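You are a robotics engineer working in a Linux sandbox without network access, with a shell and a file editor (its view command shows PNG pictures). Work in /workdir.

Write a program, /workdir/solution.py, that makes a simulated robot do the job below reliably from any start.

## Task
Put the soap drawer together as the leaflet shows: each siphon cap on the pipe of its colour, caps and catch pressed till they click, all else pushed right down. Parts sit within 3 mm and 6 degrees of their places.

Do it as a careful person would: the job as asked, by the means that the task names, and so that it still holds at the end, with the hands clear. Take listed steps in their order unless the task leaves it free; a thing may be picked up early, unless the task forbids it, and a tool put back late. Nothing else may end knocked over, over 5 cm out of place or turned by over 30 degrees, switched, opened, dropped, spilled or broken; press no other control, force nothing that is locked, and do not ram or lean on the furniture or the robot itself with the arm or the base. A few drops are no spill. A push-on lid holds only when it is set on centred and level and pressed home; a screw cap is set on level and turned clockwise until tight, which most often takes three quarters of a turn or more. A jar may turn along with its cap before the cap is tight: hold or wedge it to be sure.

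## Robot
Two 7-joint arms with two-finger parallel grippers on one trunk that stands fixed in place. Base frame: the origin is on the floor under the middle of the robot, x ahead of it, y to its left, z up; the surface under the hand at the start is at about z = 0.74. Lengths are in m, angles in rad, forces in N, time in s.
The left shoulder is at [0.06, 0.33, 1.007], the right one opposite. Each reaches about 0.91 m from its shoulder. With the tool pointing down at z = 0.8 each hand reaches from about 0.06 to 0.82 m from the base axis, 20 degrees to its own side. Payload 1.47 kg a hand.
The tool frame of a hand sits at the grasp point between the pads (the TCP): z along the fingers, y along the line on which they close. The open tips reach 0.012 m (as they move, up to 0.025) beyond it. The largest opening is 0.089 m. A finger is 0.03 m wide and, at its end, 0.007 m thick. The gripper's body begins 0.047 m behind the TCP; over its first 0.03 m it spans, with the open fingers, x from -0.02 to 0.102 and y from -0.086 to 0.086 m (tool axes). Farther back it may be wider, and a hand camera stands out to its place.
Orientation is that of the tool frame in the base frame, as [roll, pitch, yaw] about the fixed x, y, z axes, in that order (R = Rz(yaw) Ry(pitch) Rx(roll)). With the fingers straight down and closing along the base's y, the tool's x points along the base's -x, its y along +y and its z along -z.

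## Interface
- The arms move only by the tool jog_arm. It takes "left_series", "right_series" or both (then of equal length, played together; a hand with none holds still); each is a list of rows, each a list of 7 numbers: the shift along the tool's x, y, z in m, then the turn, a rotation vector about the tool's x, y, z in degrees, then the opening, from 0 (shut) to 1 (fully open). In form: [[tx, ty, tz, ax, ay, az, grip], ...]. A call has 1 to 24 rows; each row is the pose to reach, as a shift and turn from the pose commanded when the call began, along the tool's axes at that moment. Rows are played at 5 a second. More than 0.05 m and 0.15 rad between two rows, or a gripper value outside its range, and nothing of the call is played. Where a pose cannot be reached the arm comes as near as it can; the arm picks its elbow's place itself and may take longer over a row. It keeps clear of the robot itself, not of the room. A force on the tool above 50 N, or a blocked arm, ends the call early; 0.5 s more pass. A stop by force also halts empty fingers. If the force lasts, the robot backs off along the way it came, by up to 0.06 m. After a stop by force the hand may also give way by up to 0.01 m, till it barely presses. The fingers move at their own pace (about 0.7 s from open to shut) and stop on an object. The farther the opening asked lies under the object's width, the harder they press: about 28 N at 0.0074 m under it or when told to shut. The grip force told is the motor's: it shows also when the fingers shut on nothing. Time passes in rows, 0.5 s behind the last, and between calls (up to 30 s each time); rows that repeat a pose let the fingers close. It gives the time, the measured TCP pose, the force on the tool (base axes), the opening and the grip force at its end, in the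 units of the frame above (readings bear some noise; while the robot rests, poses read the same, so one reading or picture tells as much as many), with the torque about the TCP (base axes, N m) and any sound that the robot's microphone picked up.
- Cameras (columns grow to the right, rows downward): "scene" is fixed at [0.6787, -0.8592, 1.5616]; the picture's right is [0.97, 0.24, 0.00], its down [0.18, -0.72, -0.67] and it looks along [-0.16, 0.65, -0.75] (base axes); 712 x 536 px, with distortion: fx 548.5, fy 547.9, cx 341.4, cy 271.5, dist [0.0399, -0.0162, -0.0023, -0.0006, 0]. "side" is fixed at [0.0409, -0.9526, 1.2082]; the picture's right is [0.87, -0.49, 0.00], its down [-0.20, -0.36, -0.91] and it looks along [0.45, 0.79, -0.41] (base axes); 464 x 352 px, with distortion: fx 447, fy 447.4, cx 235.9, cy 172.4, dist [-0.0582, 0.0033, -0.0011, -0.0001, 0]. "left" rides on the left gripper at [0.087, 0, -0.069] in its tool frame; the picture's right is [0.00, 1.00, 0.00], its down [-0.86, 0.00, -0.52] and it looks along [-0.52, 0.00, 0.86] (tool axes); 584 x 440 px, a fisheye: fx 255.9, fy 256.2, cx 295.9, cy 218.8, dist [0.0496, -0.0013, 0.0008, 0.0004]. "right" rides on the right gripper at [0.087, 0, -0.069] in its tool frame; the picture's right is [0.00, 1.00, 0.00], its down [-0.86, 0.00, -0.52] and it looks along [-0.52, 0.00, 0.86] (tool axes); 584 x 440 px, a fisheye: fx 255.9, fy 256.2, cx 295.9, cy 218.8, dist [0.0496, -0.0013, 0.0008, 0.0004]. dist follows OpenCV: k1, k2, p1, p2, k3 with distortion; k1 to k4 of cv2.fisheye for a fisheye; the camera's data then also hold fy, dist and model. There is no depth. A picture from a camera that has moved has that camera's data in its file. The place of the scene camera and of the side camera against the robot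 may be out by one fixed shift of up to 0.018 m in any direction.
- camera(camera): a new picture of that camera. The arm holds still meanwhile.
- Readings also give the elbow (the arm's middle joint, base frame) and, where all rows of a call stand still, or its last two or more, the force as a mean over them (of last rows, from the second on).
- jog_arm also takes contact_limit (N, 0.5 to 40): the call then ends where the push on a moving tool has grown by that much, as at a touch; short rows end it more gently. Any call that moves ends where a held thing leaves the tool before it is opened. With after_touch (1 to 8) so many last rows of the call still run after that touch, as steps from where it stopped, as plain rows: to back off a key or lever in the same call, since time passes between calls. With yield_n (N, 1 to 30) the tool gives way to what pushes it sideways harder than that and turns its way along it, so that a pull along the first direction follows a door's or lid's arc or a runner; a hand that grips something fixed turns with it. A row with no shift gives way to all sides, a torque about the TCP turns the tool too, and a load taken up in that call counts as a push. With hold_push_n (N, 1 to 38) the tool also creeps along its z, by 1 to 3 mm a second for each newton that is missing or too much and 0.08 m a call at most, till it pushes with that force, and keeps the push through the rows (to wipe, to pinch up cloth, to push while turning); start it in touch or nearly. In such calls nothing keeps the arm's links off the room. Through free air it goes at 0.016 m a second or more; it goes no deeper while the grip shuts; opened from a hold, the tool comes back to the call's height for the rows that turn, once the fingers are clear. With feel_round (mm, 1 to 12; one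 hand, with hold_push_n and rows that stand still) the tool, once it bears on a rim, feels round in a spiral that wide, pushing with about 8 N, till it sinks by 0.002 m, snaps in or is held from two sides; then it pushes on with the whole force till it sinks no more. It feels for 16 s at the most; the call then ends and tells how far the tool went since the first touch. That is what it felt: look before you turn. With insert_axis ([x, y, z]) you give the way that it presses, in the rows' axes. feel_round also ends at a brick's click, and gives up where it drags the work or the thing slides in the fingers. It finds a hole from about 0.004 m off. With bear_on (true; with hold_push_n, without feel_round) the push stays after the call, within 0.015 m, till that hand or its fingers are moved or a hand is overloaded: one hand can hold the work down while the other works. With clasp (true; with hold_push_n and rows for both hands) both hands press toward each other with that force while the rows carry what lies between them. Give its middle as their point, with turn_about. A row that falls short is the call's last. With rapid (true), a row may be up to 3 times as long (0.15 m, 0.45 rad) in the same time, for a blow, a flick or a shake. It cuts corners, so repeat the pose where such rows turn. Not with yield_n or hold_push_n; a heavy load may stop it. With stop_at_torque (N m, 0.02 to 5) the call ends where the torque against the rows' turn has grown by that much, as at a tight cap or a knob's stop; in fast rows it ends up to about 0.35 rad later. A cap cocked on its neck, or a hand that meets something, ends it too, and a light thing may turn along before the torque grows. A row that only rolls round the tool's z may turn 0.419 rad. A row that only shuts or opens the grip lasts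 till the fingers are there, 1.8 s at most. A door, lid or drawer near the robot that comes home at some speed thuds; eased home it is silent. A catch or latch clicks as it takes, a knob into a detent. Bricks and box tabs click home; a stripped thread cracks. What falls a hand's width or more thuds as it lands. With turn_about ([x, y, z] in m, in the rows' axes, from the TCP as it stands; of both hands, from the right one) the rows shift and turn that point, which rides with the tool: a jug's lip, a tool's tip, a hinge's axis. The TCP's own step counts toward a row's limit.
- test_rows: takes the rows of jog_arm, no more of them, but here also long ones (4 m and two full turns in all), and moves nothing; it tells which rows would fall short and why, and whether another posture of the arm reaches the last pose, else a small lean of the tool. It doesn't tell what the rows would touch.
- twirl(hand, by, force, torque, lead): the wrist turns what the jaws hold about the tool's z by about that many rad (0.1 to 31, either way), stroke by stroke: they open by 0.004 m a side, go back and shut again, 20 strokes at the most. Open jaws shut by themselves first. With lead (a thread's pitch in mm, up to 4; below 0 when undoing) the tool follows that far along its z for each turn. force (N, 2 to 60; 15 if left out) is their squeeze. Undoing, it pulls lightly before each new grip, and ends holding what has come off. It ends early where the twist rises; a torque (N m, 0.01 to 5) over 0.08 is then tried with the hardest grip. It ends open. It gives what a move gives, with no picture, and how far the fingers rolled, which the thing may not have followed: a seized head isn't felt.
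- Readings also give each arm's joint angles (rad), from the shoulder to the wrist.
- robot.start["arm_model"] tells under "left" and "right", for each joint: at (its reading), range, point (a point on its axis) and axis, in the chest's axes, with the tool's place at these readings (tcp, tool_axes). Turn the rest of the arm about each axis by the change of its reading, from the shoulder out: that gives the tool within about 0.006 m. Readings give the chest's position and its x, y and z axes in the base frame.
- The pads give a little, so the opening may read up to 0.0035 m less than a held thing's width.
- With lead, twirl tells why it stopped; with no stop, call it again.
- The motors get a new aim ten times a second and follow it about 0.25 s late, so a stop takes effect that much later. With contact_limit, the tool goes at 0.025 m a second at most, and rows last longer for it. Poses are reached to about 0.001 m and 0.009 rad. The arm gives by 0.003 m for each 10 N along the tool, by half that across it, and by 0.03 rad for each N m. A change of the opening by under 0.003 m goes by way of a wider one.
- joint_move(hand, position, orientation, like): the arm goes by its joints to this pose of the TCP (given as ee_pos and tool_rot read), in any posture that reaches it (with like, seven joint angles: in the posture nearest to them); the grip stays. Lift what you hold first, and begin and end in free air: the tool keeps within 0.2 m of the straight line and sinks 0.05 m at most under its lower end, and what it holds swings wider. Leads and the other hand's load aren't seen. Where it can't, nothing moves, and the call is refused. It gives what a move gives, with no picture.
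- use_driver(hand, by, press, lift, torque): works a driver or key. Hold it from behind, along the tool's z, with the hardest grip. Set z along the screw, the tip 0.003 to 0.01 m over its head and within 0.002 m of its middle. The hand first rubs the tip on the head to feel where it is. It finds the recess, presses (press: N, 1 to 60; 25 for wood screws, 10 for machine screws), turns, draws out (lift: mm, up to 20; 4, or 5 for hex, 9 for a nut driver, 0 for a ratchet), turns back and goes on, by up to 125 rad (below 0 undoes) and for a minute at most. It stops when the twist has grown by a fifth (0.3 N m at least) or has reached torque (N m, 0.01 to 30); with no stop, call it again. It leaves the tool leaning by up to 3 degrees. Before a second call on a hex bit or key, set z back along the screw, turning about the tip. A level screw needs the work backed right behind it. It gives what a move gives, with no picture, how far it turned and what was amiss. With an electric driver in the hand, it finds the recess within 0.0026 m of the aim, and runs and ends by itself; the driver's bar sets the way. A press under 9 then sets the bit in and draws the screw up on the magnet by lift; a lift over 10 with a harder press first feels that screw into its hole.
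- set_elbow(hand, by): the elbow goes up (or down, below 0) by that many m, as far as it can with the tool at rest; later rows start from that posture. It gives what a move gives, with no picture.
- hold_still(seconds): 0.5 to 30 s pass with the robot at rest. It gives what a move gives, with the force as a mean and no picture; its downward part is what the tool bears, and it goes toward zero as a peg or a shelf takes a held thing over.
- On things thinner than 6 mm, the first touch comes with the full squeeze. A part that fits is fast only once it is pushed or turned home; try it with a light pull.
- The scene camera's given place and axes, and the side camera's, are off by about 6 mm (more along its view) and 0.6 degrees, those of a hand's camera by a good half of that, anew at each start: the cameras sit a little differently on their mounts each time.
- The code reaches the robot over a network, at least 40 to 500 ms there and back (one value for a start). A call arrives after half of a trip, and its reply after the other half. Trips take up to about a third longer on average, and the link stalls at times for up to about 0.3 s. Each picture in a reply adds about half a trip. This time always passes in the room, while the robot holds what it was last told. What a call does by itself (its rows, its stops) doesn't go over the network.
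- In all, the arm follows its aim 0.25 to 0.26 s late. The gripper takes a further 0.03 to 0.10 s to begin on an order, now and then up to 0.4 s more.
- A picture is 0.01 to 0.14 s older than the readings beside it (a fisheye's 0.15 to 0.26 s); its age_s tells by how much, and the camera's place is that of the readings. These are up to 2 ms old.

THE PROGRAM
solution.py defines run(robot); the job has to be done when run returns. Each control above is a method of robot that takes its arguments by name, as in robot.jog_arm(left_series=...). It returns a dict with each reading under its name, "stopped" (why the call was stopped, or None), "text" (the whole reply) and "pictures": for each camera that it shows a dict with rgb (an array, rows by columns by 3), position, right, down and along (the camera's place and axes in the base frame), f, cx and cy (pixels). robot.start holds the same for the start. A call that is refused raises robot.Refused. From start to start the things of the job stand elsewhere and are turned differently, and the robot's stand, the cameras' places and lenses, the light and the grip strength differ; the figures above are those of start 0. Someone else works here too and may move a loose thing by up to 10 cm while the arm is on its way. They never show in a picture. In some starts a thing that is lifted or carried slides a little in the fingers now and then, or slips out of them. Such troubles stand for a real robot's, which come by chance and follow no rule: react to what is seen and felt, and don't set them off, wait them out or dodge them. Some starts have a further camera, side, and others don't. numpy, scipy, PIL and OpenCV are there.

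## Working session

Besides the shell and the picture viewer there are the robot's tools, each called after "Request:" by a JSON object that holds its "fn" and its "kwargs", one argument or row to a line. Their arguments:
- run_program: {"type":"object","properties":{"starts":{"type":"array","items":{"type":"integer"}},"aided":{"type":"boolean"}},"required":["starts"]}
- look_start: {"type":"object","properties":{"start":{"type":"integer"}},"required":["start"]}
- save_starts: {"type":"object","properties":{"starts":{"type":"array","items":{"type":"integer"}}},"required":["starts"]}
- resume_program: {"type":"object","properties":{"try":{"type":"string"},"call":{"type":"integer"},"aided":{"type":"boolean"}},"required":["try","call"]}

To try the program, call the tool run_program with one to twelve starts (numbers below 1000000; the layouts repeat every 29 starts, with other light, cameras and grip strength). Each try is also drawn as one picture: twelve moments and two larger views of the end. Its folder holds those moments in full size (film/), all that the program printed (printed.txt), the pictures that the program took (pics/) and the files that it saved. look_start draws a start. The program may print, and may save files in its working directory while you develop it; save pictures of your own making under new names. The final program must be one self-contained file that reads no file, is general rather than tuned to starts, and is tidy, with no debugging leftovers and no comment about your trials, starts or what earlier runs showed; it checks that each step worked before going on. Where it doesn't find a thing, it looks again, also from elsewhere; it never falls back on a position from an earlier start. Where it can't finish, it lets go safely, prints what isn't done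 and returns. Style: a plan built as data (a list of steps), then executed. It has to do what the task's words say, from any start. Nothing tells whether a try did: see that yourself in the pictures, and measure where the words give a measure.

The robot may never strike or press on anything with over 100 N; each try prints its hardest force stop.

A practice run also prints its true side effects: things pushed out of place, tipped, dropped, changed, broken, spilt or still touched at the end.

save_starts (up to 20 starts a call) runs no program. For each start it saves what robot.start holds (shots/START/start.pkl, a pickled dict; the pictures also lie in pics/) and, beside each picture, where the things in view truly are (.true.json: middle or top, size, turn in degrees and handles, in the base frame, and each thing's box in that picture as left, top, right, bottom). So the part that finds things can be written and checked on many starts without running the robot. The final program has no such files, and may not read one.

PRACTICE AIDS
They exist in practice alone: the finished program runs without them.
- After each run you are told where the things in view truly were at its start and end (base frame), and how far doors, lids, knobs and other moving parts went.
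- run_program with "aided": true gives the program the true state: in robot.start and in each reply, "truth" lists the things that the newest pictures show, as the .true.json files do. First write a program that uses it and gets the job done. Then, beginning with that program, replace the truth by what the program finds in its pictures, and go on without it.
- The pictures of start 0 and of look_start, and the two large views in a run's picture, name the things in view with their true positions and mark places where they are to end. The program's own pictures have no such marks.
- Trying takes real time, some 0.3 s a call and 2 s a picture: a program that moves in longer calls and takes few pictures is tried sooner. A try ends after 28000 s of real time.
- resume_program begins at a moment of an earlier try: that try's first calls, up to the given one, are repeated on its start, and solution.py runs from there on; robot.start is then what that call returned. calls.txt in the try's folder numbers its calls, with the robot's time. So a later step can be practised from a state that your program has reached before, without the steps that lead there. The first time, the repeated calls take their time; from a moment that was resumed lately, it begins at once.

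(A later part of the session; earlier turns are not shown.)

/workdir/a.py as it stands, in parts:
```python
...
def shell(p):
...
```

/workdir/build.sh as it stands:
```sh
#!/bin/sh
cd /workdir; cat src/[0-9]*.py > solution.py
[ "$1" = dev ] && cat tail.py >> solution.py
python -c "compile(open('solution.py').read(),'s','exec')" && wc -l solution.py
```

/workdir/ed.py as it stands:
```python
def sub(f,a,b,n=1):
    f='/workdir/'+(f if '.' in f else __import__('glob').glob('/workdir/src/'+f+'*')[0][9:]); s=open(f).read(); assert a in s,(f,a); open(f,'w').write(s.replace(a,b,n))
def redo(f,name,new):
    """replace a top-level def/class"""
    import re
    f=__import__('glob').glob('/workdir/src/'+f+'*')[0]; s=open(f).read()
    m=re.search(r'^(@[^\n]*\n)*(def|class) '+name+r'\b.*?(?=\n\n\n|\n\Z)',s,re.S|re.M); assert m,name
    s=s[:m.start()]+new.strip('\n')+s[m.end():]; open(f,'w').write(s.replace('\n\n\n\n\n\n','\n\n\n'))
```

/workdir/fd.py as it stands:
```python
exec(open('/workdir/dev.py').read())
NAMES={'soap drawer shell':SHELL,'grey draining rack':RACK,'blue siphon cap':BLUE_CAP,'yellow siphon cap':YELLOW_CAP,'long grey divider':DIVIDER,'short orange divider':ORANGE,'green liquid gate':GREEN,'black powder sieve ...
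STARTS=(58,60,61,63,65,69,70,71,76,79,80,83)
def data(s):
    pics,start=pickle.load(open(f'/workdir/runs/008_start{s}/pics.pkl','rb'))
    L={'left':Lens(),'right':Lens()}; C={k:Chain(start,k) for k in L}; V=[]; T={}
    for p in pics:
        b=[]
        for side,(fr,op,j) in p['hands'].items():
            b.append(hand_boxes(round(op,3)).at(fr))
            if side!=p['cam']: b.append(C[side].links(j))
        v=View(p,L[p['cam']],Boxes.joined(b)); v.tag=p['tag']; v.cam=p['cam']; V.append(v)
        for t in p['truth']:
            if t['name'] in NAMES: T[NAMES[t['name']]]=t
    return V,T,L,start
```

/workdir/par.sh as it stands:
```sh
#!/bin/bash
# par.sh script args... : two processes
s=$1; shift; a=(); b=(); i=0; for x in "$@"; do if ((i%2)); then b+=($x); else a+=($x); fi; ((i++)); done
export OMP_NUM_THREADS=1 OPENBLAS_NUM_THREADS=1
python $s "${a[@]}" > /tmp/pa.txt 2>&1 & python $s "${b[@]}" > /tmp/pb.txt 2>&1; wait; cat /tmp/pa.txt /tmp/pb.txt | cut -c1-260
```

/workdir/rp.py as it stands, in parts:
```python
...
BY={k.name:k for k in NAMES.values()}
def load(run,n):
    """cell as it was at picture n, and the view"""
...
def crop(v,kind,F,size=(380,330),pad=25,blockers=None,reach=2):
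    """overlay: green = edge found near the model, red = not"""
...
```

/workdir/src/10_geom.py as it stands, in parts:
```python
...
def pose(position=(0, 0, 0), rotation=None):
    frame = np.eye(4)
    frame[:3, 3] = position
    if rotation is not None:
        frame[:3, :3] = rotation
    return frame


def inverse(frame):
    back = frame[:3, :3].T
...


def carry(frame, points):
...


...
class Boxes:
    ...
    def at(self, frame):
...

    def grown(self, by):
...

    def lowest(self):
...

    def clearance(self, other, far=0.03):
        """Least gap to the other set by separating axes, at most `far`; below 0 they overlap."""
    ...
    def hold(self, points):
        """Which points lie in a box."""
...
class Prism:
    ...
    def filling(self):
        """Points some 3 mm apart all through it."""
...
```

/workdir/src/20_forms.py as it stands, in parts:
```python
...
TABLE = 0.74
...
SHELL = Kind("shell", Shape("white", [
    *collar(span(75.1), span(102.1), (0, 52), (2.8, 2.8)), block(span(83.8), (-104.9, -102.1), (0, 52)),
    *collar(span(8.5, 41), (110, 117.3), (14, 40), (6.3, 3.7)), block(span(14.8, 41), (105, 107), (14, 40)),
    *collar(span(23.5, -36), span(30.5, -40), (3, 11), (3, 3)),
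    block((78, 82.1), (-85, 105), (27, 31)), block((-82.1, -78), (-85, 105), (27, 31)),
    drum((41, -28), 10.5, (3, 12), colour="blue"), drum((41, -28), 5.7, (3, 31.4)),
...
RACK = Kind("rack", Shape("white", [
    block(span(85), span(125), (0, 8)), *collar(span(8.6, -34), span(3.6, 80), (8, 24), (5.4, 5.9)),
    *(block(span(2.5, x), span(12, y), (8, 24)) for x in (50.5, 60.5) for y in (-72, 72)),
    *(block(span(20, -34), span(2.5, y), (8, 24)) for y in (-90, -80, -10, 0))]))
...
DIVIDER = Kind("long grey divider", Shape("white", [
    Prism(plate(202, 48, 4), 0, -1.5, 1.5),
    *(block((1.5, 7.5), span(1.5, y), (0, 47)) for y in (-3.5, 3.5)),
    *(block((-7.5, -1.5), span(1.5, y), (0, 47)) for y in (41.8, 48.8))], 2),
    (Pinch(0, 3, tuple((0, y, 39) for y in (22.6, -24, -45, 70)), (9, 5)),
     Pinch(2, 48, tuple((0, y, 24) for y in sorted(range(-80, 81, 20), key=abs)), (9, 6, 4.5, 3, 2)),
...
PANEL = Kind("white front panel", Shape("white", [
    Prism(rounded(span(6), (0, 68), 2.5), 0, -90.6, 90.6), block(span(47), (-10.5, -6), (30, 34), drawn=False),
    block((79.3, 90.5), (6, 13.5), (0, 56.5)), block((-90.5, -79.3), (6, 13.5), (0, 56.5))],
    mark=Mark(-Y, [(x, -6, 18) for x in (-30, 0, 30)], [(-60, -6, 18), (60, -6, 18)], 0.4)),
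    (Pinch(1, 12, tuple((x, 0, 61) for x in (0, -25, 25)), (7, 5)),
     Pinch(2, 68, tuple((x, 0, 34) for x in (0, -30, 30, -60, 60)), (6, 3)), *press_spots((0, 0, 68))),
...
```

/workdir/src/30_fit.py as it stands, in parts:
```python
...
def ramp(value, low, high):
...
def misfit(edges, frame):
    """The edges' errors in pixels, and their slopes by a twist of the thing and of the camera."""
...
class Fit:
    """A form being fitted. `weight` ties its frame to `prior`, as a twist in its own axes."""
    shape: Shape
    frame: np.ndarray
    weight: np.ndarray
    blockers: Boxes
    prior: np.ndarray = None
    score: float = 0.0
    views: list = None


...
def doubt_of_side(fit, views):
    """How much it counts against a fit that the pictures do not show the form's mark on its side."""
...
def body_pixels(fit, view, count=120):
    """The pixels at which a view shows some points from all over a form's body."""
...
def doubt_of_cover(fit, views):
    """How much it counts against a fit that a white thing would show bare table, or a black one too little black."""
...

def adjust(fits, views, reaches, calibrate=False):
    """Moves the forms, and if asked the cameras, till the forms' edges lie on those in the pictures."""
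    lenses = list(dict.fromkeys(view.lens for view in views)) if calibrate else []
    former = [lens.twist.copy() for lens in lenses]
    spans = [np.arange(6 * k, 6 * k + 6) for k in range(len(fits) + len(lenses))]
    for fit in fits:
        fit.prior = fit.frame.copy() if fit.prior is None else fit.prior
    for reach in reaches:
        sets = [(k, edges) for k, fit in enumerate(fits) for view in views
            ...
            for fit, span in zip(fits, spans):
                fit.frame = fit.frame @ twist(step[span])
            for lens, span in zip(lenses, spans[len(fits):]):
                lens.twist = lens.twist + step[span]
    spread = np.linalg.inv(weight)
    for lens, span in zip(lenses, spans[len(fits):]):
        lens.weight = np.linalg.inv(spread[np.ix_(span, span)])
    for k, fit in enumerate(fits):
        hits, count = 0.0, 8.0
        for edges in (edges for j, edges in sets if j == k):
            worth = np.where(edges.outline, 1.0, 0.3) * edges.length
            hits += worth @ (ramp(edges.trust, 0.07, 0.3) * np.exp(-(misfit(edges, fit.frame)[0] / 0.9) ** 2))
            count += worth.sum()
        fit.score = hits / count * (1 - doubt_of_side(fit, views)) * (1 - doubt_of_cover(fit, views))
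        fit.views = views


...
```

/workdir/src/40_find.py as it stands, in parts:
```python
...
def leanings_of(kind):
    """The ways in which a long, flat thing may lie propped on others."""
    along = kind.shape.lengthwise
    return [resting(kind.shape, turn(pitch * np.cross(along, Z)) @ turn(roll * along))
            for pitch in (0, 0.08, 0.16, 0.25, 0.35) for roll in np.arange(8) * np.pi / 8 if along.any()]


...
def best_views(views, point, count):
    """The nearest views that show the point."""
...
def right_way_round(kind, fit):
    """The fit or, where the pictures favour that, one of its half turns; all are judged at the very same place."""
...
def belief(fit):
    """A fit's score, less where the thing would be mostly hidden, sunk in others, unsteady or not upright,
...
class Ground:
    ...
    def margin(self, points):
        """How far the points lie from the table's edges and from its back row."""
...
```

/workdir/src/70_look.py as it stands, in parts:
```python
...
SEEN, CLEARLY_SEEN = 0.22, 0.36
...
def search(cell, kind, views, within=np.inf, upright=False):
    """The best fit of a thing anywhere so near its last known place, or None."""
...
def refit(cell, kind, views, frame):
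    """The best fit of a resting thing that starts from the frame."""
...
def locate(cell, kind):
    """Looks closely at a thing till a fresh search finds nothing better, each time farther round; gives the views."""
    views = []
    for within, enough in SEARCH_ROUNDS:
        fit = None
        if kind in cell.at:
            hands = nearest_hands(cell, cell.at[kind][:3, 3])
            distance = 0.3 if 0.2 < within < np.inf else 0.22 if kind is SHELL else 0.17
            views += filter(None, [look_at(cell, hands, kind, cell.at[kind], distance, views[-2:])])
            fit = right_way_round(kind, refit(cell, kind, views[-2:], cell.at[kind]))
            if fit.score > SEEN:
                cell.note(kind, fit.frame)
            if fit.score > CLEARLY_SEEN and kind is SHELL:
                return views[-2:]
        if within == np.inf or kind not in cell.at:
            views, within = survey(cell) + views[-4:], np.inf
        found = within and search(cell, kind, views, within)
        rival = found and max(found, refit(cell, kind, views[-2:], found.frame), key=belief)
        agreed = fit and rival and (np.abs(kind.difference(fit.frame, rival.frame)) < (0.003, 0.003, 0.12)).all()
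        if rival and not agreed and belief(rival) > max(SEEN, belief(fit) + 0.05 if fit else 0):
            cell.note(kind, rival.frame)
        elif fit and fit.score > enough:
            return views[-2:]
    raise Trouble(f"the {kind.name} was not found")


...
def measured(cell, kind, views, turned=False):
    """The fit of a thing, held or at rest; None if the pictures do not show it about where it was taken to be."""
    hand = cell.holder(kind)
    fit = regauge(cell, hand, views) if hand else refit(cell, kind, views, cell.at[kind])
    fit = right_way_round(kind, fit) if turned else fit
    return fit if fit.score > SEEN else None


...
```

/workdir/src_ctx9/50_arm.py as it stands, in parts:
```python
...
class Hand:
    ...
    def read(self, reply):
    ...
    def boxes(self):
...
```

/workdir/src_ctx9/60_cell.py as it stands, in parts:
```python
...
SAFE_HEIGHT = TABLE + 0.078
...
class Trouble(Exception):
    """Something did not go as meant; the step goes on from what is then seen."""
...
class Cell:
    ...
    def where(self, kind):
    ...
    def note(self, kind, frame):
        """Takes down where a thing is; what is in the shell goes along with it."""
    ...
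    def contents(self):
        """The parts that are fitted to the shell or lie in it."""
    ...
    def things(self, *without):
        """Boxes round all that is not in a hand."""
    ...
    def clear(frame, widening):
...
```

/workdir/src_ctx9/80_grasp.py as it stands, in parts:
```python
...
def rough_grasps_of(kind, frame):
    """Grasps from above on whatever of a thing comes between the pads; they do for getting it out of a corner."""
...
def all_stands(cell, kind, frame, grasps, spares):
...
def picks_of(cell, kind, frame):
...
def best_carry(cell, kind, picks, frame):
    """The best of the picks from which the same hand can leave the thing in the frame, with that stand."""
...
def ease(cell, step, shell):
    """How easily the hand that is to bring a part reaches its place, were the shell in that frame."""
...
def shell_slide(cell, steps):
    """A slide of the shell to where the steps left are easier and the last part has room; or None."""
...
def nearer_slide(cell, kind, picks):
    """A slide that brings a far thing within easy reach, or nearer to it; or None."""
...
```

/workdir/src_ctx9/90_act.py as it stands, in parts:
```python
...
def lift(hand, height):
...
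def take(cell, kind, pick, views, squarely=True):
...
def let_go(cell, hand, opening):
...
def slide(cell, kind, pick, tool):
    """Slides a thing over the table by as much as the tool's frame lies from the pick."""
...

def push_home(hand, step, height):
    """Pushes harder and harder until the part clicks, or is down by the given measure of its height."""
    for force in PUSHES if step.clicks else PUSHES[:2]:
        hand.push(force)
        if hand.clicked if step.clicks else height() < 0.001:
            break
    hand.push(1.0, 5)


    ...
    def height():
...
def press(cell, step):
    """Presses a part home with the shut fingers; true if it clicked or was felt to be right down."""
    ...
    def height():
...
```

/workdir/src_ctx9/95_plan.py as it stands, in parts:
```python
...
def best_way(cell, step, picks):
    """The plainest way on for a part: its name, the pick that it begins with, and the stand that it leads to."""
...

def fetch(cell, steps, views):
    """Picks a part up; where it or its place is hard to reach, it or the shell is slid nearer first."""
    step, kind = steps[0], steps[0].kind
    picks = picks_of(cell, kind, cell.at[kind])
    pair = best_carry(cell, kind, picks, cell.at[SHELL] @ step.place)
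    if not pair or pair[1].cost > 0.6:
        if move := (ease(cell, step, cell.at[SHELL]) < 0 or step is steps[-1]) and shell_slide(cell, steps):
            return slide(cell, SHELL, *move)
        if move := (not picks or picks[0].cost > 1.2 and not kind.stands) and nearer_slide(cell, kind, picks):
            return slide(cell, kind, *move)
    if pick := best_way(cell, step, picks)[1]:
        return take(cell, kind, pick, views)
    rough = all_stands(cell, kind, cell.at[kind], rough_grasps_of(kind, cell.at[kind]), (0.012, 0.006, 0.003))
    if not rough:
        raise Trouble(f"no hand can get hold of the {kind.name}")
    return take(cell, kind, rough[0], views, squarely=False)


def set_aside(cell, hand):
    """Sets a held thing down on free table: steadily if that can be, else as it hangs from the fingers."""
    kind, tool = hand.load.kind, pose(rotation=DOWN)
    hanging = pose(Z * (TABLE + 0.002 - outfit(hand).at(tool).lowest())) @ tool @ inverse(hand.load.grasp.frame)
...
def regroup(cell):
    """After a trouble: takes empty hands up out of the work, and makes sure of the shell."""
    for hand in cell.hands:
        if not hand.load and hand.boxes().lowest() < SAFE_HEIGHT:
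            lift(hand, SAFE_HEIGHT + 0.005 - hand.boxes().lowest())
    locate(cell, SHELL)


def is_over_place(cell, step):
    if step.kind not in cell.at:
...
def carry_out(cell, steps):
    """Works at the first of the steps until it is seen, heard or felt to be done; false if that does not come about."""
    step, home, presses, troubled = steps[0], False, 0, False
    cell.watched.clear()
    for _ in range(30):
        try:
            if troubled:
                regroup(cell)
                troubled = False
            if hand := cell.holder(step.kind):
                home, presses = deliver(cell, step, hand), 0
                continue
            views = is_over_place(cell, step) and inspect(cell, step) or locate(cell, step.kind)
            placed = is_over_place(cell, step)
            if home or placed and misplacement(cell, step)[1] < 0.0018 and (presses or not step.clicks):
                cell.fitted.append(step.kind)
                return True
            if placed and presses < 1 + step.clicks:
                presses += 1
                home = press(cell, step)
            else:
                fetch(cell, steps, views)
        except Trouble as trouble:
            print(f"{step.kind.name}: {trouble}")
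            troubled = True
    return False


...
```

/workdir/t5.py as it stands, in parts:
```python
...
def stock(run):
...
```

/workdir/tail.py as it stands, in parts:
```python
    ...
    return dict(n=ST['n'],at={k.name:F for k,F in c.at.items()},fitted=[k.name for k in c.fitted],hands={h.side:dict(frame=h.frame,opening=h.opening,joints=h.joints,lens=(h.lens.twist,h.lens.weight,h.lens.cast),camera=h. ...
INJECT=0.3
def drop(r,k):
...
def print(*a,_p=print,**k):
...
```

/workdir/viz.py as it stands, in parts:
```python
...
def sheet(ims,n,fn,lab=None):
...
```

```bash
cd /workdir && cat > /tmp/e.py <<'EOF'
exec(open('/workdir/ed.py').read())
sub('90','''            push_home(hand, step, height)
            reached = cell.at[SHELL] @ pose(max(0.0, height()) * Z) @ seat
            let_go(cell, hand, place.opening)
            cell.note(step.kind, reached)
            return hand.clicked
''','''            push_home(hand, step, height)
            if hand.clicked or height() < max(0.007, step.entry / 2):
                reached = cell.at[SHELL] @ pose(max(0.0, height()) * Z) @ seat
                let_go(cell, hand, place.opening)
                cell.note(step.kind, reached)
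                return hand.clicked
''')
redo('95','fetch','''
def fetch(cell, steps, views):
    """Picks a part up; where it or its place is hard to get at, it or the shell is slid to a better spot first."""
    step, kind = steps[0], steps[0].kind
    picks, goal = picks_of(cell, kind, cell.at[kind]), cell.at[SHELL] @ step.place
    pair = best_carry(cell, kind, picks, goal)
    awkward = not pair or pair[1].cost > 0.6
    hemmed_in = kind.shape.boxes.at(goal).clearance(cell.things(kind, SHELL, *cell.contents())) < 0.005
    if hemmed_in or awkward and (ease(cell, step, cell.at[SHELL]) < 0 or step is steps[-1]):
        if move := shell_slide(cell, steps):
            return slide(cell, SHELL, *move)
    if awkward and (not picks or picks[0].cost > 1.2 and not kind.stands):
        if move := nearer_slide(cell, kind, picks):
            return slide(cell, kind, *move)
    if pick := best_way(cell, step, picks)[1]:
        return take(cell, kind, pick, views)
    rough = all_stands(cell, kind, cell.at[kind], rough_grasps_of(kind, cell.at[kind]), (0.012, 0.006, 0.003))
    if not rough:
        raise Trouble(f"no hand can get hold of the {kind.name}")
    return take(cell, kind, rough[0], views, squarely=False)
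''')
sub('95','''    """After a trouble: takes empty hands up out of the work, and makes sure of the shell."""''','''    """After a trouble: takes empty hands up out of the work, and makes sure of the rack and the shell."""''')
sub('95','''            lift(hand, SAFE_HEIGHT + 0.005 - hand.boxes().lowest())
    locate(cell, SHELL)
''','''            lift(hand, SAFE_HEIGHT + 0.005 - hand.boxes().lowest())
    locate(cell, SHELL)
    with contextlib.suppress(Trouble):
        locate(cell, RACK)
''')
sub('95','makes sure of the rack and the shell','makes sure of the shell and the rack')
sub('70','0.22 if kind is SHELL else 0.17','0.22 if kind in (SHELL, RACK) else 0.17')
sub('70','if fit.score > CLEARLY_SEEN and kind is SHELL:','if fit.score > CLEARLY_SEEN and kind in (SHELL, RACK):')
EOF
python /tmp/e.py && sed -i 's/^INJECT=0.3/INJECT=0/' tail.py && ./build.sh dev && cat rp.py | head -40; ls runs | tr '\n' ' '
```

```text
2317 solution.py
exec(open('/workdir/fd.py').read())
import sys
BY={k.name:k for k in NAMES.values()}
def load(run,n):
    """cell as it was at picture n, and the view"""
    d=glob.glob(f'/workdir/runs/{run}')[0]
    class R: start=pickle.load(open(d+'/start.pkl','rb'))
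    p,side,st,truth=pickle.load(open(d+'/p%03d.pkl'%n,'rb'))
    c=Cell(R); c.at={BY[k]:F for k,F in st['at'].items()}; c.fitted=[BY[k] for k in st['fitted']]; c.truth={NAMES[t['name']]:t for t in truth or [] if t['name'] in NAMES}
    for h in c.hands:
        s=st['hands'][h.side]; h.frame,h.opening,h.joints,h.camera=s['frame'],s['opening'],s['joints'],s['camera']; h.asked=h.opening
        h.lens.twist,h.lens.weight,h.lens.cast=s['lens']
        if s['load']: h.load=Load(BY[s['load'][0]],Grasp(s['load'][1],s['load'][2]))
    if st['ground']:
        g=Ground.__new__(Ground); g.grid=plane_grid(WORK_AREA,TABLE,0.005); g.inland=st['ground'][0]; g.back_row=Boxes(**st['ground'][1]); c.ground=g
    h=c.hands[side=='right']; R.camera=lambda camera:{'pictures':{camera:p}}
    v=picture(c,h); v.tag=side[0]+str(n); v.raw=p; return c,v
def crop(v,kind,F,size=(380,330),pad=25,blockers=None,reach=2):
    """overlay: green = edge found near the model, red = not"""
    pts=v.pixels(carry(F,kind.shape.corners)); lo=np.maximum(pts.min(0)-pad,0).astype(int); hi=np.minimum(pts.max(0)+pad,v.rgb.shape[1::-1]).astype(int)
    if (hi-lo).min()<4: return np.zeros((10,10,3),np.uint8)
    sc=min(size[0]/(hi-lo)[0],size[1]/(hi-lo)[1]); M=np.array([[sc,0,-lo[0]*sc],[0,sc,-lo[1]*sc]],float)
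    im=cv2.warpAffine((v.rgb*255).astype(np.uint8),M,tuple(((hi-lo)*sc).astype(int).tolist()),flags=cv2.INTER_CUBIC)
    e=find_edges(v,kind.shape,F,blockers or Boxes.joined([]),reach)
    if e:
        good=ramp(e.trust,0.07,0.3)*np.exp(-(misfit(e,F)[0]/0.9)**2)
        for u,g,o in zip((v.pixels(carry(F,e.points))-lo)*sc,good,e.outline): cv2.circle(im,(int(u[0]*16),int(u[1]*16)),20 if o else 12,(0,255,0) if g>0.4 else (255,0,0),-1,cv2.LINE_AA,4)
    return im
def strip(run,ns,kind,fn='v/a.png',n=4,**k):
    ims=[]
    for i in ns:
        c,v=load(run,i); ims.append(crop(v,kind,c.where(kind),blockers=c.screens(kind),**k))
    sheet(ims,n,fn,list(ns))
003_start1 004_start1 005_start1 005_start3 005_start4 005_start5 005_start6 005_start7 006_start13 006_start24 006_start6 006_start8 007_start29 007_start31 007_start32 007_start47 008_start58 008_start60 008_start61 008_start63 008_start65 008_start69 008_start70 008_start71 008_start76 008_start79 008_start80 008_start83 009_start103 009_start109 009_start87 009_start95 010_start109 011_start103 011_start109 011_start87 011_start95 012_start118 012_start119 012_start123 012_start127 012_start128 012_start134 012_start137 012_start141 013_start137 014_start147 014_start148 014_start150 014_start152 014_start156 014_start157 014_start160 014_start162 014_start163 014_start166 014_start170 014_start173 015_start173 016_start173 017_start173 018_start173 019_start175 019_start177 019_start178 019_start180 019_start183 019_start184 019_start187 019_start188 019_start193 019_start197 019_start198 019_start200 020_start180 021_start180 022_start180 023_start203 023_start205 023_start208 023_start209 023_start211 023_start219 023_start221 023_start222 
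```

```bash
cd /workdir && head -5 fd.py; export OMP_NUM_THREADS=1 OPENBLAS_NUM_THREADS=1; (python t6.py 0 > /tmp/t6a 2>&1 & python t6.py 1 > /tmp/t6b 2>&1; wait); cat /tmp/t6a /tmp/t6b | sort -k2,2 > /tmp/t6_after; grep -c ^ok /tmp/t6_after; grep -v ^ok /tmp/t6_after; echo; grep -v ^ok /tmp/t6_before
```

```text
exec(open('/workdir/dev.py').read())
NAMES={'soap drawer shell':SHELL,'grey draining rack':RACK,'blue siphon cap':BLUE_CAP,'yellow siphon cap':YELLOW_CAP,'long grey divider':DIVIDER,'short orange divider':ORANGE,'green liquid gate':GREEN,'black powder sieve':SIEVE,'purple gel cup':CUP,'teal softener cover':COVER,'red release catch':CATCH,'white front panel':PANEL}
STARTS=(58,60,61,63,65,69,70,71,76,79,80,83)
def data(s):
    pics,start=pickle.load(open(f'/workdir/runs/008_start{s}/pics.pkl','rb'))
57
BAD _start95 orange divider [47, 48] 0.44 0.55 [-1. -0. -1.] 111 66 in 1s far72
BAD start127 green gate [56, 57] None None None 0  0s far275
BAD start177 orange divider [55, 56] 0.07 0.11 [  -6. -127.   23.] 0 90  0s far236
BAD start203 long grey divider [40, 41] 0.45 0.48 [ 7. -4. -2.] 1 0 in 4s far3
BAD start221 black sieve [86, 87] 0.17 0.25 [11. 53.  3.] 128 0  2s far176
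BAD start221 black sieve [96, 97] 0.20 0.35 [-9. -1. 16.] 178 124 in 3s far11
BAD start222 red catch [118, 119] 0.21 0.22 [13.  6.  0.] 90 90  1s far80
BAD start222 white front panel [153, 154] 0.42 0.47 [-45.  -9.  -2.] 2 2  4s far2

BAD _start95 orange divider [47, 48] 0.49 0.55 [-1. -0. -1.] 111 66 in 1s far72
BAD start127 green gate [56, 57] None None None 0  0s far275
BAD start177 orange divider [55, 56] 0.07 0.11 [  -6. -127.   23.] 0 90  1s far236
BAD start203 long grey divider [40, 41] 0.31 0.47 [ 54. 139.  -7.] 91 0 in 39s far3
BAD start203 white front panel [122, 123] 0.41 0.66 [ 0. -1. -2.] 80 98  7s far30
BAD start205 black sieve [77, 78] 0.45 0.59 [-82. 104.   3.] 90 0  3s far2
BAD start219 long grey divider [52, 53] 0.40 0.44 [99. 33. 45.] 28 93 in 24s far37
BAD start221 black sieve [86, 87] 0.19 0.37 [-76. 223.  24.] 81 0  2s far176
BAD start221 black sieve [96, 97] 0.27 0.33 [-9. -2. 13.] 178 124 in 3s far11
BAD start222 red catch [118, 119] 0.21 0.22 [13.  6.  0.] 90 90  1s far80
```

```bash
cd /workdir && cat > q24.py <<'EOF'
exec(open('/workdir/rp.py').read())
for run,name,ns in (('023_start222','white front panel',[153,154]),('023_start203','long grey divider',[40,41])):
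    kind=BY[name]; views=[load(run,n)[1] for n in ns]; c,_=load(run,ns[0]); t=c.truth.get(kind)
    fit=right_way_round(kind,refit(c,kind,views,c.at[kind]))
    f=search(c,kind,views,0.14); r=max(f,refit(c,kind,views,f.frame),key=belief)
    for q in (fit,r): print(name,'%.2f %.2f'%(q.score,belief(q)),np.round(1000*(carry(q.frame,kind.shape.middle)-t['centre'])),np.round(1000*carry(inverse(c.at[SHELL]),carry(q.frame,kind.shape.middle))))
    print(t)
EOF
python q24.py; grep -n -B12 -A12 "l153\|r153" runs/023_start222/log.txt | cut -c1-200 | head -70
```

```text
white front panel 0.83 0.59 [-0. -2. -0.] [   1. -109.   41.]
white front panel 0.47 0.43 [-45.  -9.  -2.] [  45. -109.   39.]
{'name': 'white front panel', 'centre': [0.47, 0.126, 0.781], 'size': [0.182, 0.024, 0.068], 'yaw': -172.0, 'tilt': 2, 'foot_top_z': [0.744, 0.817]}
long grey divider 0.54 0.43 [ 0. -1. -0.] [ 4. -2. 28.]
long grey divider 0.45 0.45 [8. 0. 1.] [ 2.  6. 29.]
{'name': 'long grey divider', 'centre': [0.511, -0.065, 0.768], 'size': [0.015, 0.202, 0.048], 'yaw': -93.0, 'tilt': 0, 'foot_top_z': [0.744, 0.792]}
450- 829  1363   => seen True off [-0.7  0.2  5.9] r[-0.5  1.4 -0.1] [0.48 5.9  1.48]
451- 829  1363   seize white front panel [l w12 o28 t1 c0.02] True
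452- 832  1368    refit white front panel l151 0.61  d [ 0.3  0.  -1.1] 0.7deg err [ 0. -1. -2.]
453- 832  1368    refit white front panel l151,l148,l149,l150 0.69  d [ 0.  -0.   0.1] 0.0deg err [ 1. -1. -1.]
454- 835  1372    feel 5.0 True left [ 0.4  0.9 -1.2] F [-0.6  0.1 -0.5]
455- 837  1374    opening 0.0 -> 11.6 F [-0.2 -0.3 -0.1]
456- 839  1374   INJECTED DROP white front panel tool [493. 129. 841.]
457- 840  1378   PRINT white front panel: the white front panel slipped out of the fingers
458- 840  1378   regroup
459- 841  1379    locate shell
460- 844  1383     refit shell l152 0.55  d [ 0.4 -0.2 -0. ] 0.0deg err [ 1. -1. -0.]
461- 844  1383   inspect white front panel
462: 853  1398    refit shell l153,l154,l155 0.62  d [-0.2 -0.   0. ] 0.0deg err [ 1. -1.  0.]
463: 853  1398    refit white front panel l153,l154,l155 0.71  d [ 0.1 -0.4  0.3] 0.5deg err [-0. -2. -0.]
464- 853  1398   => seen True off [-0.7  0.3  5.7] r[-0.3  1.5  0. ] [0.48 5.71 1.49]
465- 853  1398   seize white front panel [l w12 o28 t1 c0.02] True
466- 856  1402    refit white front panel l156 0.57  d [ 0.2 -0.1 -0.9] 0.6deg err [-0. -2. -2.]
467: 856  1402    refit white front panel l156,l153,l154,l155 0.69  d [-0.  -0.2  0.4] 0.1deg err [-0. -2. -0.]
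468- 861  1408    feel 5.0 True left [-0.   0.2  0.2] F [-0.2  0.8  0. ]
469- 862  1409    opening 0.0 -> 12.0 F [-0.8  0.1  0.3]
470- 863  1410   insert white front panel [l w12 o26 t0 c0.00]
471- 869  1416    refit shell l157,r158 0.62  d [ 0.5 -1.7 -0. ] 0.1deg err [ 0. -3. -0.]
472- 869  1416    gauge l157,r158 0.61 [0.61, 0.61, 0.61, 0.62] 0.62 [ 0.1  0.2 -0.1] r[ 0.1  0.1 -0.1] err [-0. -1.  0.]
473- 870  1418    feel 5.0 True left [0.3 0.5 0.8] F [-0.2  0.3 -1.7] z55.7
474- 877  1424    feel 5.0 False left [ 0.7  0.  53.8] F [ 0.8 -0.4  1.2] z52.2
475- 878  1431    ~ jog_arm stopped in row 2 (left hand): it sank and bears again, or is held from two sides; the commanded pose is now the measured {'the left tool went since the first touch': [0.000
476- 878  1431    push 10.0 {'feel_round': 3} F [-0.2 -0.1  0.2] tool [496.  132.6 826.9] z7.4
477- 879  1433    push 10.0  F [-2.5  2.2  9.6] tool [496.6 132.1 827.2] z7.7
478- 880  1435    push 15.0  F [-3.   1.3 14.1] tool [497.3 132.  826.7] z7.2
479- 881  1436    push 1.0  F [ 1.3 -0.9  0.7] tool [496.1 132.2 827.1] z7.5
```

```bash
cd /workdir && cat > /tmp/e.py <<'EOF'
exec(open('/workdir/ed.py').read())
sub('95','''                home = press(cell, step)
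            else:
                fetch(cell, steps, views)
''','''                home = press(cell, step)
                continue
            if placed:
                regroup(cell)
            fetch(cell, steps, views)
''')
EOF
python /tmp/e.py; ./build.sh dev; cat dev.py | head -12; time ./par.sh t5.py 012_start118 012_start119 012_start123 012_start127 012_start128 012_start134 012_start137 012_start141 014_start147 014_start148 014_start150 014_start152 014_start156 014_start157 014_start160 014_start162 014_start163 014_start166 014_start170 014_start173
```

```text
2319 solution.py
import glob, pickle, json, time
for _f in sorted(glob.glob('/workdir/src/[0-9]*.py')): exec(compile(open(_f).read(),_f,'exec'))
from viz import sheet, project, plane, facing
from grid import gridded
np.set_printoptions(precision=3,suppress=True,linewidth=170)
CAMT=pose([0.087,0,-0.069],np.c_[[0,1,0],[-0.8559,0,-0.5171],[-0.5171,0,0.8559]])
def corrected(p,v):
    q=dict(p); F=v.frame; q.update(position=F[:3,3],right=F[:3,0],down=F[:3,1],along=F[:3,2]); return q
def overlay(v,items,scale=3,pad=15,size=None,dots=True):
    pts=np.concatenate([v.pixels(carry(f,s.corners)) for s,f in items[:1]])
    lo=np.maximum(pts.min(0)-pad,0).astype(int); hi=np.minimum(pts.max(0)+pad,v.rgb.shape[1::-1]).astype(int)
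    if (hi-lo).min()<4: return np.zeros((10,10,3),np.uint8)
Still running in the background as job /tmp/bash_jobs.1000/c86a3186c76e (pid 10822).
```

```bash
cat /tmp/pa.txt /tmp/pb.txt; top -bn1 | head -12
```

```text
012_start118 42s(10) rack 0.43 e4 | panel 0.51 e1 | cup 0.42 e6 | divider 0.36 e11 | divider 0.47 e3 tilt 90/90
012_start123 203s(172) rack 0.43 e2 | panel 0.58 e1 | sieve 0.49 e5 | divider 0.38 e3 tilt 86/90
012_start128 47s(14) rack 0.41 e1 | panel 0.68 e0 | divider 0.51 e1 tilt 75/79
012_start137 43s(12) rack 0.36 e3 | panel 0.73 e2 | divider 0.49 e5 | divider 0.45 e2 tilt 90/90
014_start147 55s(15) rack 0.41 e1 | panel 0.70 e2 | divider 0.51 e2 tilt 90/90
014_start150 52s(13) rack 0.41 e2 | panel 0.61 e1 | divider 0.57 e1 tilt 90/90
014_start156 55s(16) rack 0.34 e1 | panel 0.63 e1 | divider 0.42 e5 | divider 0.50 e4 tilt 94/104
014_start160 47s(12) rack 0.43 e2 | panel 0.61 e2 | divider 0.52 e3 tilt 90/90
014_start163 235s(202) rack 0.35 e1 | panel 0.54 e1 | divider 0.37 e382 tilt 14/17
Traceback (most recent call last):
  File "/workdir/t5.py", line 10, in <module>
    c,V,T=stock(run); out=[]; t0=time.time()
          ~~~~~^^^^^
  File "/workdir/t5.py", line 4, in stock
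    L=[load(run,n) for n in range(1,18)]; c=L[16][0]; V=[v for _,v in L[:8]]; T={}
       ~~~~^^^^^^^
  File "<string>", line 8, in load
FileNotFoundError: [Errno 2] No such file or directory: '/workdir/runs/014_start170/p017.pkl'
012_start119 178s(146) rack 0.36 e0 | panel 0.75 e1 | divider 0.39 e1 tilt 93/90
012_start127 50s(11) rack 0.33 e1 | panel 0.53 e3 | cover 0.49 e5 | divider 0.47 e4 tilt 92/104
012_start134 51s(13) rack 0.37 e2 | panel 0.65 e0 | divider 0.36 e7 | divider 0.49 e2 tilt 13/17
012_start141 52s(15) rack 0.37 e3 | panel 0.70 e2 | divider 0.49 e4 tilt 90/90
014_start148 203s(163) rack 0.30 e2 | panel 0.44 e2 | divider 0.36 e5 tilt 84/90
014_start152 237s(203) rack 0.41 e3 | panel 0.65 e2 | divider 0.35 e4 tilt 88/90
014_start157 173s(138) rack 0.45 e2 | panel 0.60 e2 | divider 0.54 e1 tilt 90/79
014_start162 214s(171) rack 0.26 e2 | panel 0.35 e2 | cap 0.29 e3 | cap 0.39 e5 | divider 0.30 e3 tilt 90/90
014_start166 45s(12) rack 0.39 e1 | panel 0.81 e1 | divider 0.54 e2 tilt 90/90
top - 06:09:56 up 12:43,  0 users,  load average: 1.00, 1.27, 1.40
Tasks: 84 total, 2 running, 82 sleep, 0 d-sleep, 0 stopped, 0 zombie
%Cpu(s): 52.5 us,  0.0 sy,  0.0 ni, 47.5 id,  0.0 wa,  0.0 hi,  0.0 si,  0.0 st 
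MiB Mem :   3984.8 total,   2214.0 free,   1626.0 used,    389.4 buff/cache     
MiB Swap:      0.0 total,      0.0 free,      0.0 used.   2358.8 avail Mem 

  PID USER      PR  NI    VIRT    RES    SHR S  %CPU  %MEM     TIME+ COMMAND
10835 agent     20   0 1711196   1.3g  52368 R  98.6  32.8  20:00.78 python3.13
    1 root      10 -10   68656  15388  10008 S   0.0   0.4   3:28.72 process_a+
    2 root      20   0       0      0      0 S   0.0   0.0   0:00.01 kthreadd
    3 root      20   0       0      0      0 S   0.0   0.0   0:00.00 pool_work+
    4 root       0 -20       0      0      0 I   0.0   0.0   0:00.00 kworker/R+
```

```bash
cd /workdir && grep -n "divider" runs/014_start163/log.txt | head -8 | cut -c1-200; cat > q25.py <<'EOF'
exec(open('/workdir/t5.py').read().split("if __name__")[0])
run=sys.argv[1]
c,V,T=stock(run)
c.at={k:F for k,F in c.all.items() if k is not DIVIDER}
print(T[DIVIDER]); print('run had',np.round(carry(c.all[DIVIDER],DIVIDER.shape.middle),3))
_b=belief; LOGS=[]
def belief(fit):
    b=_b(fit); LOGS.append((b,fit.score,fit)); return b
_i=identify
def identify(*a):
    t=time.time(); n=len(LOGS); f=_i(*a); print('identify %.0fs'%(time.time()-t),len(LOGS)-n,'%.2f'%f.score,np.round(carry(f.frame,DIVIDER.shape.middle),3)); return f
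f=search(c,DIVIDER,V)
for b,s,fit in sorted(LOGS,key=lambda x:-x[1])[:14]:
    F=fit.frame; sh=DIVIDER.shape; filling=carry(F,sh.filling)
    print('%.2f %.2f'%(b,s),np.round(carry(F,sh.middle),3),'tilt %.0f'%np.degrees(np.arccos(F[2,2])),'free %.4f'%sh.boxes.at(F).clearance(fit.blockers),'along %.2f'%(fit.blockers.grown(0.008).hold(filling) & (filling[:, 2] > TABLE + 0.016)).mean(),'shown',max(len(body_pixels(fit, view, 100)) for view in fit.views),'low %.4f'%(carry(F,sh.corners)[:,2].min()-TABLE))
pickle.dump([(b,s,fit.frame) for b,s,fit in LOGS],open('/tmp/logs.pkl','wb'))
EOF
OMP_NUM_THREADS=1 python q25.py 014_start163
```

```text
3:  55    78   search long grey divider ('0.35', '[887.2  83.1 746.9] r[ -3.8   0.2 174.5]') [0.547, 0.157, 0.771]
51: 123   216   locate long grey divider
52: 126   221    refit long grey divider l29 0.28  d [-0.7  0.3 -0. ] 1.3deg err [339. -73.  -0.]
53: 132   235    refit long grey divider l29,l30 0.31  d [ 1.2  2.3 -4.6] 6.5deg err [342. -72.  -5.]
54: 132   235    search long grey divider ('0.05', '[816.9  49.9 740.8] r[ -0.2   0.3 176.6]') [0.547, 0.157, 0.771]
55: 132   235   slide long grey divider [l w10 o26 t40 c2.37]
56: 132   235    seize long grey divider [l w10 o26 t40 c2.37]
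57: 135   240     refit long grey divider l31 0.22  d [-0.3 -0.2  0.7] 1.1deg err [341. -72.  -4.]
{'name': 'long grey divider', 'centre': [0.547, 0.157, 0.771], 'size': [0.015, 0.202, 0.048], 'yaw': -110.0, 'tilt': 17, 'foot_top_z': [0.746, 0.796]}
run had [0.886 0.083 0.771]
identify 17s 39 0.29 [0.897 0.155 0.764]
identify 160s 430 0.37 [ 0.869 -0.049  0.77 ]
0.36 0.43 [0.547 0.156 0.775] tilt 162 free -0.0006 along 0.06 shown 100 low 0.0110
0.36 0.43 [0.547 0.157 0.776] tilt 162 free -0.0006 along 0.06 shown 100 low 0.0110
0.35 0.43 [0.546 0.157 0.776] tilt 164 free -0.0009 along 0.07 shown 100 low 0.0107
0.35 0.43 [0.547 0.157 0.776] tilt 162 free -0.0007 along 0.06 shown 100 low 0.0110
0.37 0.37 [ 0.869 -0.049  0.77 ] tilt 14 free 0.0300 along 0.00 shown 100 low 0.0049
0.30 0.37 [ 0.868 -0.049  0.769] tilt 162 free 0.0300 along 0.00 shown 100 low 0.0046
0.37 0.37 [0.874 0.007 0.769] tilt 14 free 0.0300 along 0.00 shown 100 low 0.0042
0.25 0.36 [ 0.872 -0.001  0.77 ] tilt 162 free 0.0300 along 0.00 shown 100 low 0.0057
0.36 0.36 [ 0.867 -0.048  0.77 ] tilt 19 free 0.0300 along 0.00 shown 100 low 0.0049
0.36 0.36 [ 0.866 -0.048  0.769] tilt 21 free 0.0300 along 0.00 shown 100 low 0.0043
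0.36 0.36 [ 0.871 -0.007  0.77 ] tilt 19 free 0.0300 along 0.00 shown 100 low 0.0049
0.25 0.35 [0.877 0.059 0.77 ] tilt 161 free 0.0300 along 0.00 shown 100 low 0.0057
0.25 0.35 [0.88  0.087 0.771] tilt 18 free 0.0300 along 0.00 shown 100 low 0.0055
0.35 0.35 [0.882 0.107 0.77 ] tilt 19 free 0.0300 along 0.00 shown 100 low 0.0047
```

```bash
cd /workdir && cat > q26.py <<'EOF'
exec(open('/workdir/t5.py').read().split("if __name__")[0])
c,V,T=stock('014_start163')
L=sorted(pickle.load(open('/tmp/logs.pkl','rb')),key=lambda x:-x[1]); ims=[]
for b,s,F in (L[0],L[4]):
    for v in best_views(V,carry(F,DIVIDER.shape.middle),3): ims.append(crop(v,DIVIDER,F,pad=50))
sheet(ims,3,'v/a.png',list(range(6)))
print(c.ground.margin(carry(L[4][2],DIVIDER.shape.corners)).round(3))
EOF
python q26.py; sed -n 57,90p runs/014_start163/log.txt | cut -c1-170
```

```text
[0.021 0.011 0.01  0.015 0.015 0.025 0.027 0.016 0.01  0.015 0.02  0.03  0.014 0.018 0.018 0.011 0.027 0.033 0.032 0.027 0.011 0.021 0.02  0.01  0.026 0.031 0.031 0.025
 0.005 0.014 0.011 0.005 0.018 0.022 0.022 0.018 0.007 0.011 0.01  0.005 0.016 0.021 0.02  0.015]
 135   240     refit long grey divider l31 0.22  d [-0.3 -0.2  0.7] 1.1deg err [341. -72.  -4.]
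 135   240     refit long grey divider l31 0.22  d [-0.3 -0.2  0.7] 1.1deg err [341. -72.  -4.]
 138   244     feel 5.0 True left [-0.7 -0.2  0.8] F [-1.6  0.5  0.1]
 140   246     opening 0.0 -> 0.0 F [-0.3  0.5  0. ]
 141   247     opening 26.0 -> 25.9 F [ 1.1 -0.1  0.3]
 142   250     TROUBLE the fingers did not get hold of the long grey divider
 142   250    TROUBLE the fingers did not get hold of the long grey divider
 142   250   PRINT long grey divider: the fingers did not get hold of the long grey divider
 142   250   regroup
 143   251    locate shell
 149   262     refit shell r32 0.59  d [ 0.1  1.  -0.6] 0.2deg err [0. 1. 0.]
 149   262   locate long grey divider
 155   274    refit long grey divider l33 0.26  d [-0.4 -0.  -0.3] 0.7deg err [340. -72.  -4.]
 159   284    refit long grey divider l33,l34 0.25  d [ 0.1 -0.3 -0.2] 3.8deg err [341. -72.  -5.]
 159   284    search long grey divider ('0.06', '[784.4 127.2 746.6] r[-67.   67.8  69.2]') [0.547, 0.157, 0.771]
 159   284   slide long grey divider [l w10 o26 t52 c2.74]
 159   284    seize long grey divider [l w10 o26 t52 c2.74]
 163   293     refit long grey divider l35 0.35  d [-1.2  5.6  2.8] 5.2deg err [339. -68.  -2.]
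 163   293     refit long grey divider l35 0.35  d [-1.2  5.6  2.8] 5.2deg err [339. -68.  -2.]
 165   296     feel 5.0 True left [ 0.5 -0.3  1.4] F [ 0.5 -0.9 -0.3]
 167   298     opening 0.0 -> 0.1 F [ 0.6 -0.2  0.3]
 168   299     opening 26.0 -> 25.9 F [ 0.   0.7 -0.1]
 169   302     TROUBLE the fingers did not get hold of the long grey divider
 169   302    TROUBLE the fingers did not get hold of the long grey divider
 169   302   PRINT long grey divider: the fingers did not get hold of the long grey divider
 169   302   regroup
 170   304    locate shell
 175   313     refit shell r36 0.65  d [ 0.1 -0.4  0.1] 0.0deg err [0. 1. 0.]
 175   313   locate long grey divider
 178   318    refit long grey divider l37 0.24  d [ 6.2  0.4 -1.9] 8.9deg err [343. -68.  -4.]
 181   320    refit long grey divider l37,l38 0.25  d [-2.  -1.1  1.1] 4.1deg err [340. -68.  -3.]
 181   320    FLIP long grey divider 0.25 -> 0.27
 181   320    search long grey divider ('0.05', '[823.   33.3 738.1] r[ -0.3   1.  173.1]') [0.547, 0.157, 0.771]
 181   320   PRINT long grey divider: no hand can get hold of the long grey divider
```

View /workdir/v/a.png

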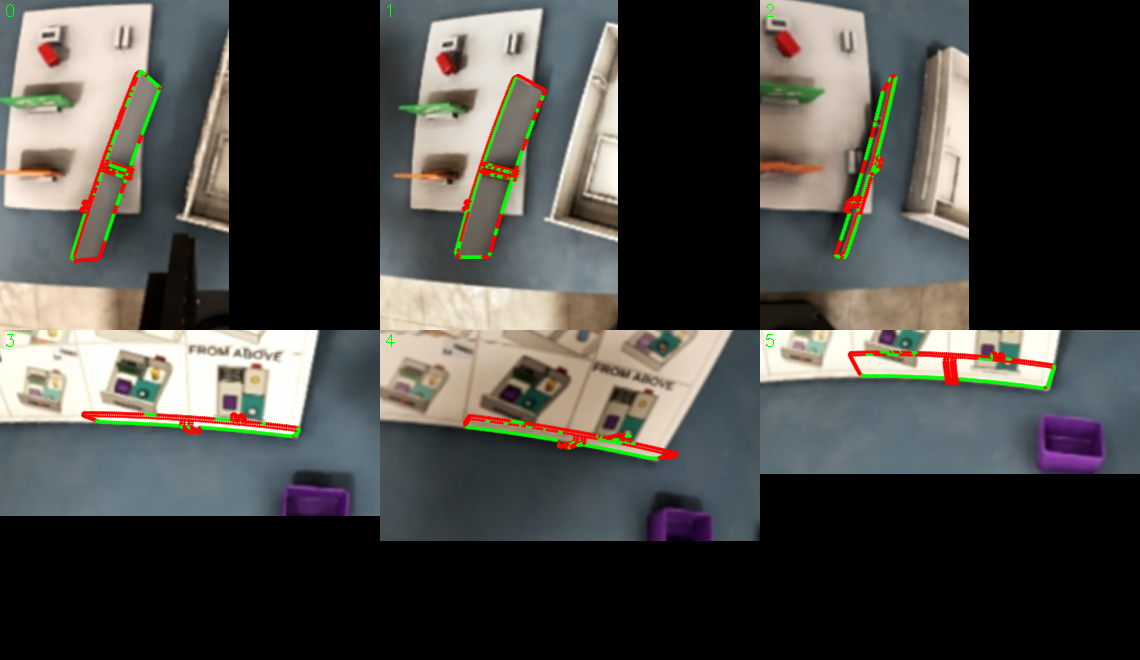

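```bash
cd /workdir && cat > /tmp/e.py <<'EOF'
exec(open('/workdir/ed.py').read())
sub('30','''        hits, count = 0.0, 8.0
        for edges in (edges for j, edges in sets if j == k):
            worth = np.where(edges.outline, 1.0, 0.3) * edges.length
            hits += worth @ (ramp(edges.trust, 0.07, 0.3) * np.exp(-(misfit(edges, fit.frame)[0] / 0.9) ** 2))
            count += worth.sum()
        fit.score = hits / count * (1 - doubt_of_side(fit, views)) * (1 - doubt_of_cover(fit, views))
        fit.views = views
''','''        rate(fit, views, [edges for j, edges in sets if j == k])
''')
sub('30','''def adjust(fits''','''def rate(fit, views, sets):
    """Takes down how much of a form's edges the pictures show, and how far these lie all on one side of it."""
    hits, count, bias = 1e-6, 8.0, 0.0
    for edges in sets:
        worth = np.where(edges.outline, 1.0, 0.3) * edges.length + 1e-9
        shown = ramp(edges.trust, 0.07, 0.3) * np.exp(-(misfit(edges, fit.frame)[0] / 0.9) ** 2)
        hits, count = hits + worth @ shown, count + worth.sum()
        bias += np.linalg.norm(worth * (shown - np.average(shown, weights=worth)) @ edges.normals)
    fit.score = hits / count * (1 - doubt_of_side(fit, views)) * (1 - doubt_of_cover(fit, views))
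    fit.views, fit.one_sided = views, bias / hits


def adjust(fits''')
sub('30','''    views: list = None
''','''    one_sided: float = 0.0
    views: list = None
''')
sub('40','for roll in np.arange(8) * np.pi / 8 if','for roll in np.arange(-4, 4) * np.pi / 8 if')
sub('40','''        fit = right_way_round(kind, fit)
        astray''','''        fit = max(fit, right_way_round(kind, fit), key=belief)
        astray''')
EOF
python /tmp/e.py; cat > q25.py <<'EOF'
exec(open('/workdir/t5.py').read().split("if __name__")[0])
_b=belief; LOGS=[]
def belief(fit):
    b=_b(fit); LOGS.append((b,fit.score,fit)); return b
leanings_of=lambda kind: []
for run in sys.argv[1:]:
  c,V,T=stock(run); out=[]
  for kind in (RACK,PANEL,DIVIDER):
    c.at={k:F for k,F in c.all.items() if k not in (kind,DIVIDER)}; LOGS.clear(); f=search(c,kind,V); s=kind.name[-5:]
    good=lambda fit: np.linalg.norm(carry(fit.frame,kind.shape.middle)-T[kind]['centre'])<0.008
    far=lambda fit: np.linalg.norm(carry(fit.frame,kind.shape.middle)-T[kind]['centre'])>0.12
    for name,test,n in (('T',good,1),('F',far,2)):
        for b,sc,fit in sorted((x for x in LOGS if test(x[2])),key=lambda x:-x[0])[:3*n:3]: s+=' %s%.2f/%.2f'%(name,b,fit.one_sided)
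    out.append(s)
  print(run[4:],' | '.join(out),flush=True)
EOF
time ./par.sh q25.py 012_start118 012_start119 012_start123 012_start127 012_start128 012_start134 014_start148 014_start152 014_start156 014_start157 014_start162 014_start163 019_start198 019_start175 019_start184 019_start200
```

```text
start118 rack T0.45/0.24 | panel T0.51/0.17 F0.39/0.61 F0.30/0.37 | vider T0.47/0.25 F0.23/0.81 F0.19/0.91
start123 rack T0.44/0.31 | panel T0.58/0.14 F0.27/0.43 F0.18/0.66 | vider T0.38/0.23 F0.28/0.61 F0.26/0.40
start128 rack T0.42/0.19 | panel T0.68/0.17 F0.28/0.66 F0.28/0.67 | vider T0.51/0.14 F0.26/0.70 F0.24/0.74
start148 rack T0.33/0.31 | panel T0.44/0.14 F0.27/0.39 F0.25/0.98 | vider T0.18/0.29 F0.25/0.78 F0.25/0.78
start156 rack T0.36/0.35 | panel T0.63/0.13 F0.29/0.51 F0.28/0.49 | vider T0.50/0.27 F0.33/0.46 F0.22/0.45
start162 rack T0.27/0.35 | panel T0.35/0.26 F0.25/0.71 F0.23/0.80 | vider T0.29/0.35 F0.29/0.58 F0.26/0.60
start198 rack T0.37/0.36 | panel T0.64/0.17 F0.34/0.36 F0.27/0.68 | vider T0.32/0.21 F0.27/0.45 F0.27/0.47
start184 rack T0.33/0.42 | panel T0.64/0.09 F0.30/0.42 F0.25/0.60 | vider T0.56/0.28 F0.29/0.60 F0.28/0.59
start119 rack T0.39/0.25 | panel T0.75/0.11 F0.31/0.61 F0.26/0.66 | vider T0.18/0.21 F0.27/0.79 F0.25/0.77
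start127 rack T0.34/0.38 | panel T0.53/0.40 F0.28/0.57 F0.25/0.54 | vider T0.47/0.19 F0.25/0.70 F0.21/0.76
start134 rack T0.31/0.28 | panel T0.65/0.08 F0.38/0.24 F0.30/0.58 | vider T0.49/0.26 F0.29/0.59 F0.26/0.53
start152 rack T0.43/0.28 | panel T0.65/0.15 F0.28/0.47 F0.20/0.75 | vider T0.35/0.21 F0.26/0.54 F0.25/0.50
start157 rack T0.46/0.24 | panel T0.60/0.22 F0.43/0.44 F0.29/0.71 | vider T0.39/0.17 F0.26/0.62 F0.24/0.73
start163 rack T0.35/0.30 | panel T0.54/0.18 F0.28/0.43 F0.22/0.59 | vider T0.24/0.51 F0.30/0.41 F0.29/0.49
start175 rack T0.14/0.29 | panel T0.63/0.09 F0.34/0.62 F0.32/0.66 | vider T0.51/0.23 F0.26/0.55 F0.24/0.41
start200 rack T0.38/0.35 | panel T0.58/0.17 F0.28/0.38 F0.27/0.25 | vider T0.45/0.14 F0.25/0.81 F0.23/0.51
real	4m43.356s
user	8m39.865s
sys	0m9.423s
```

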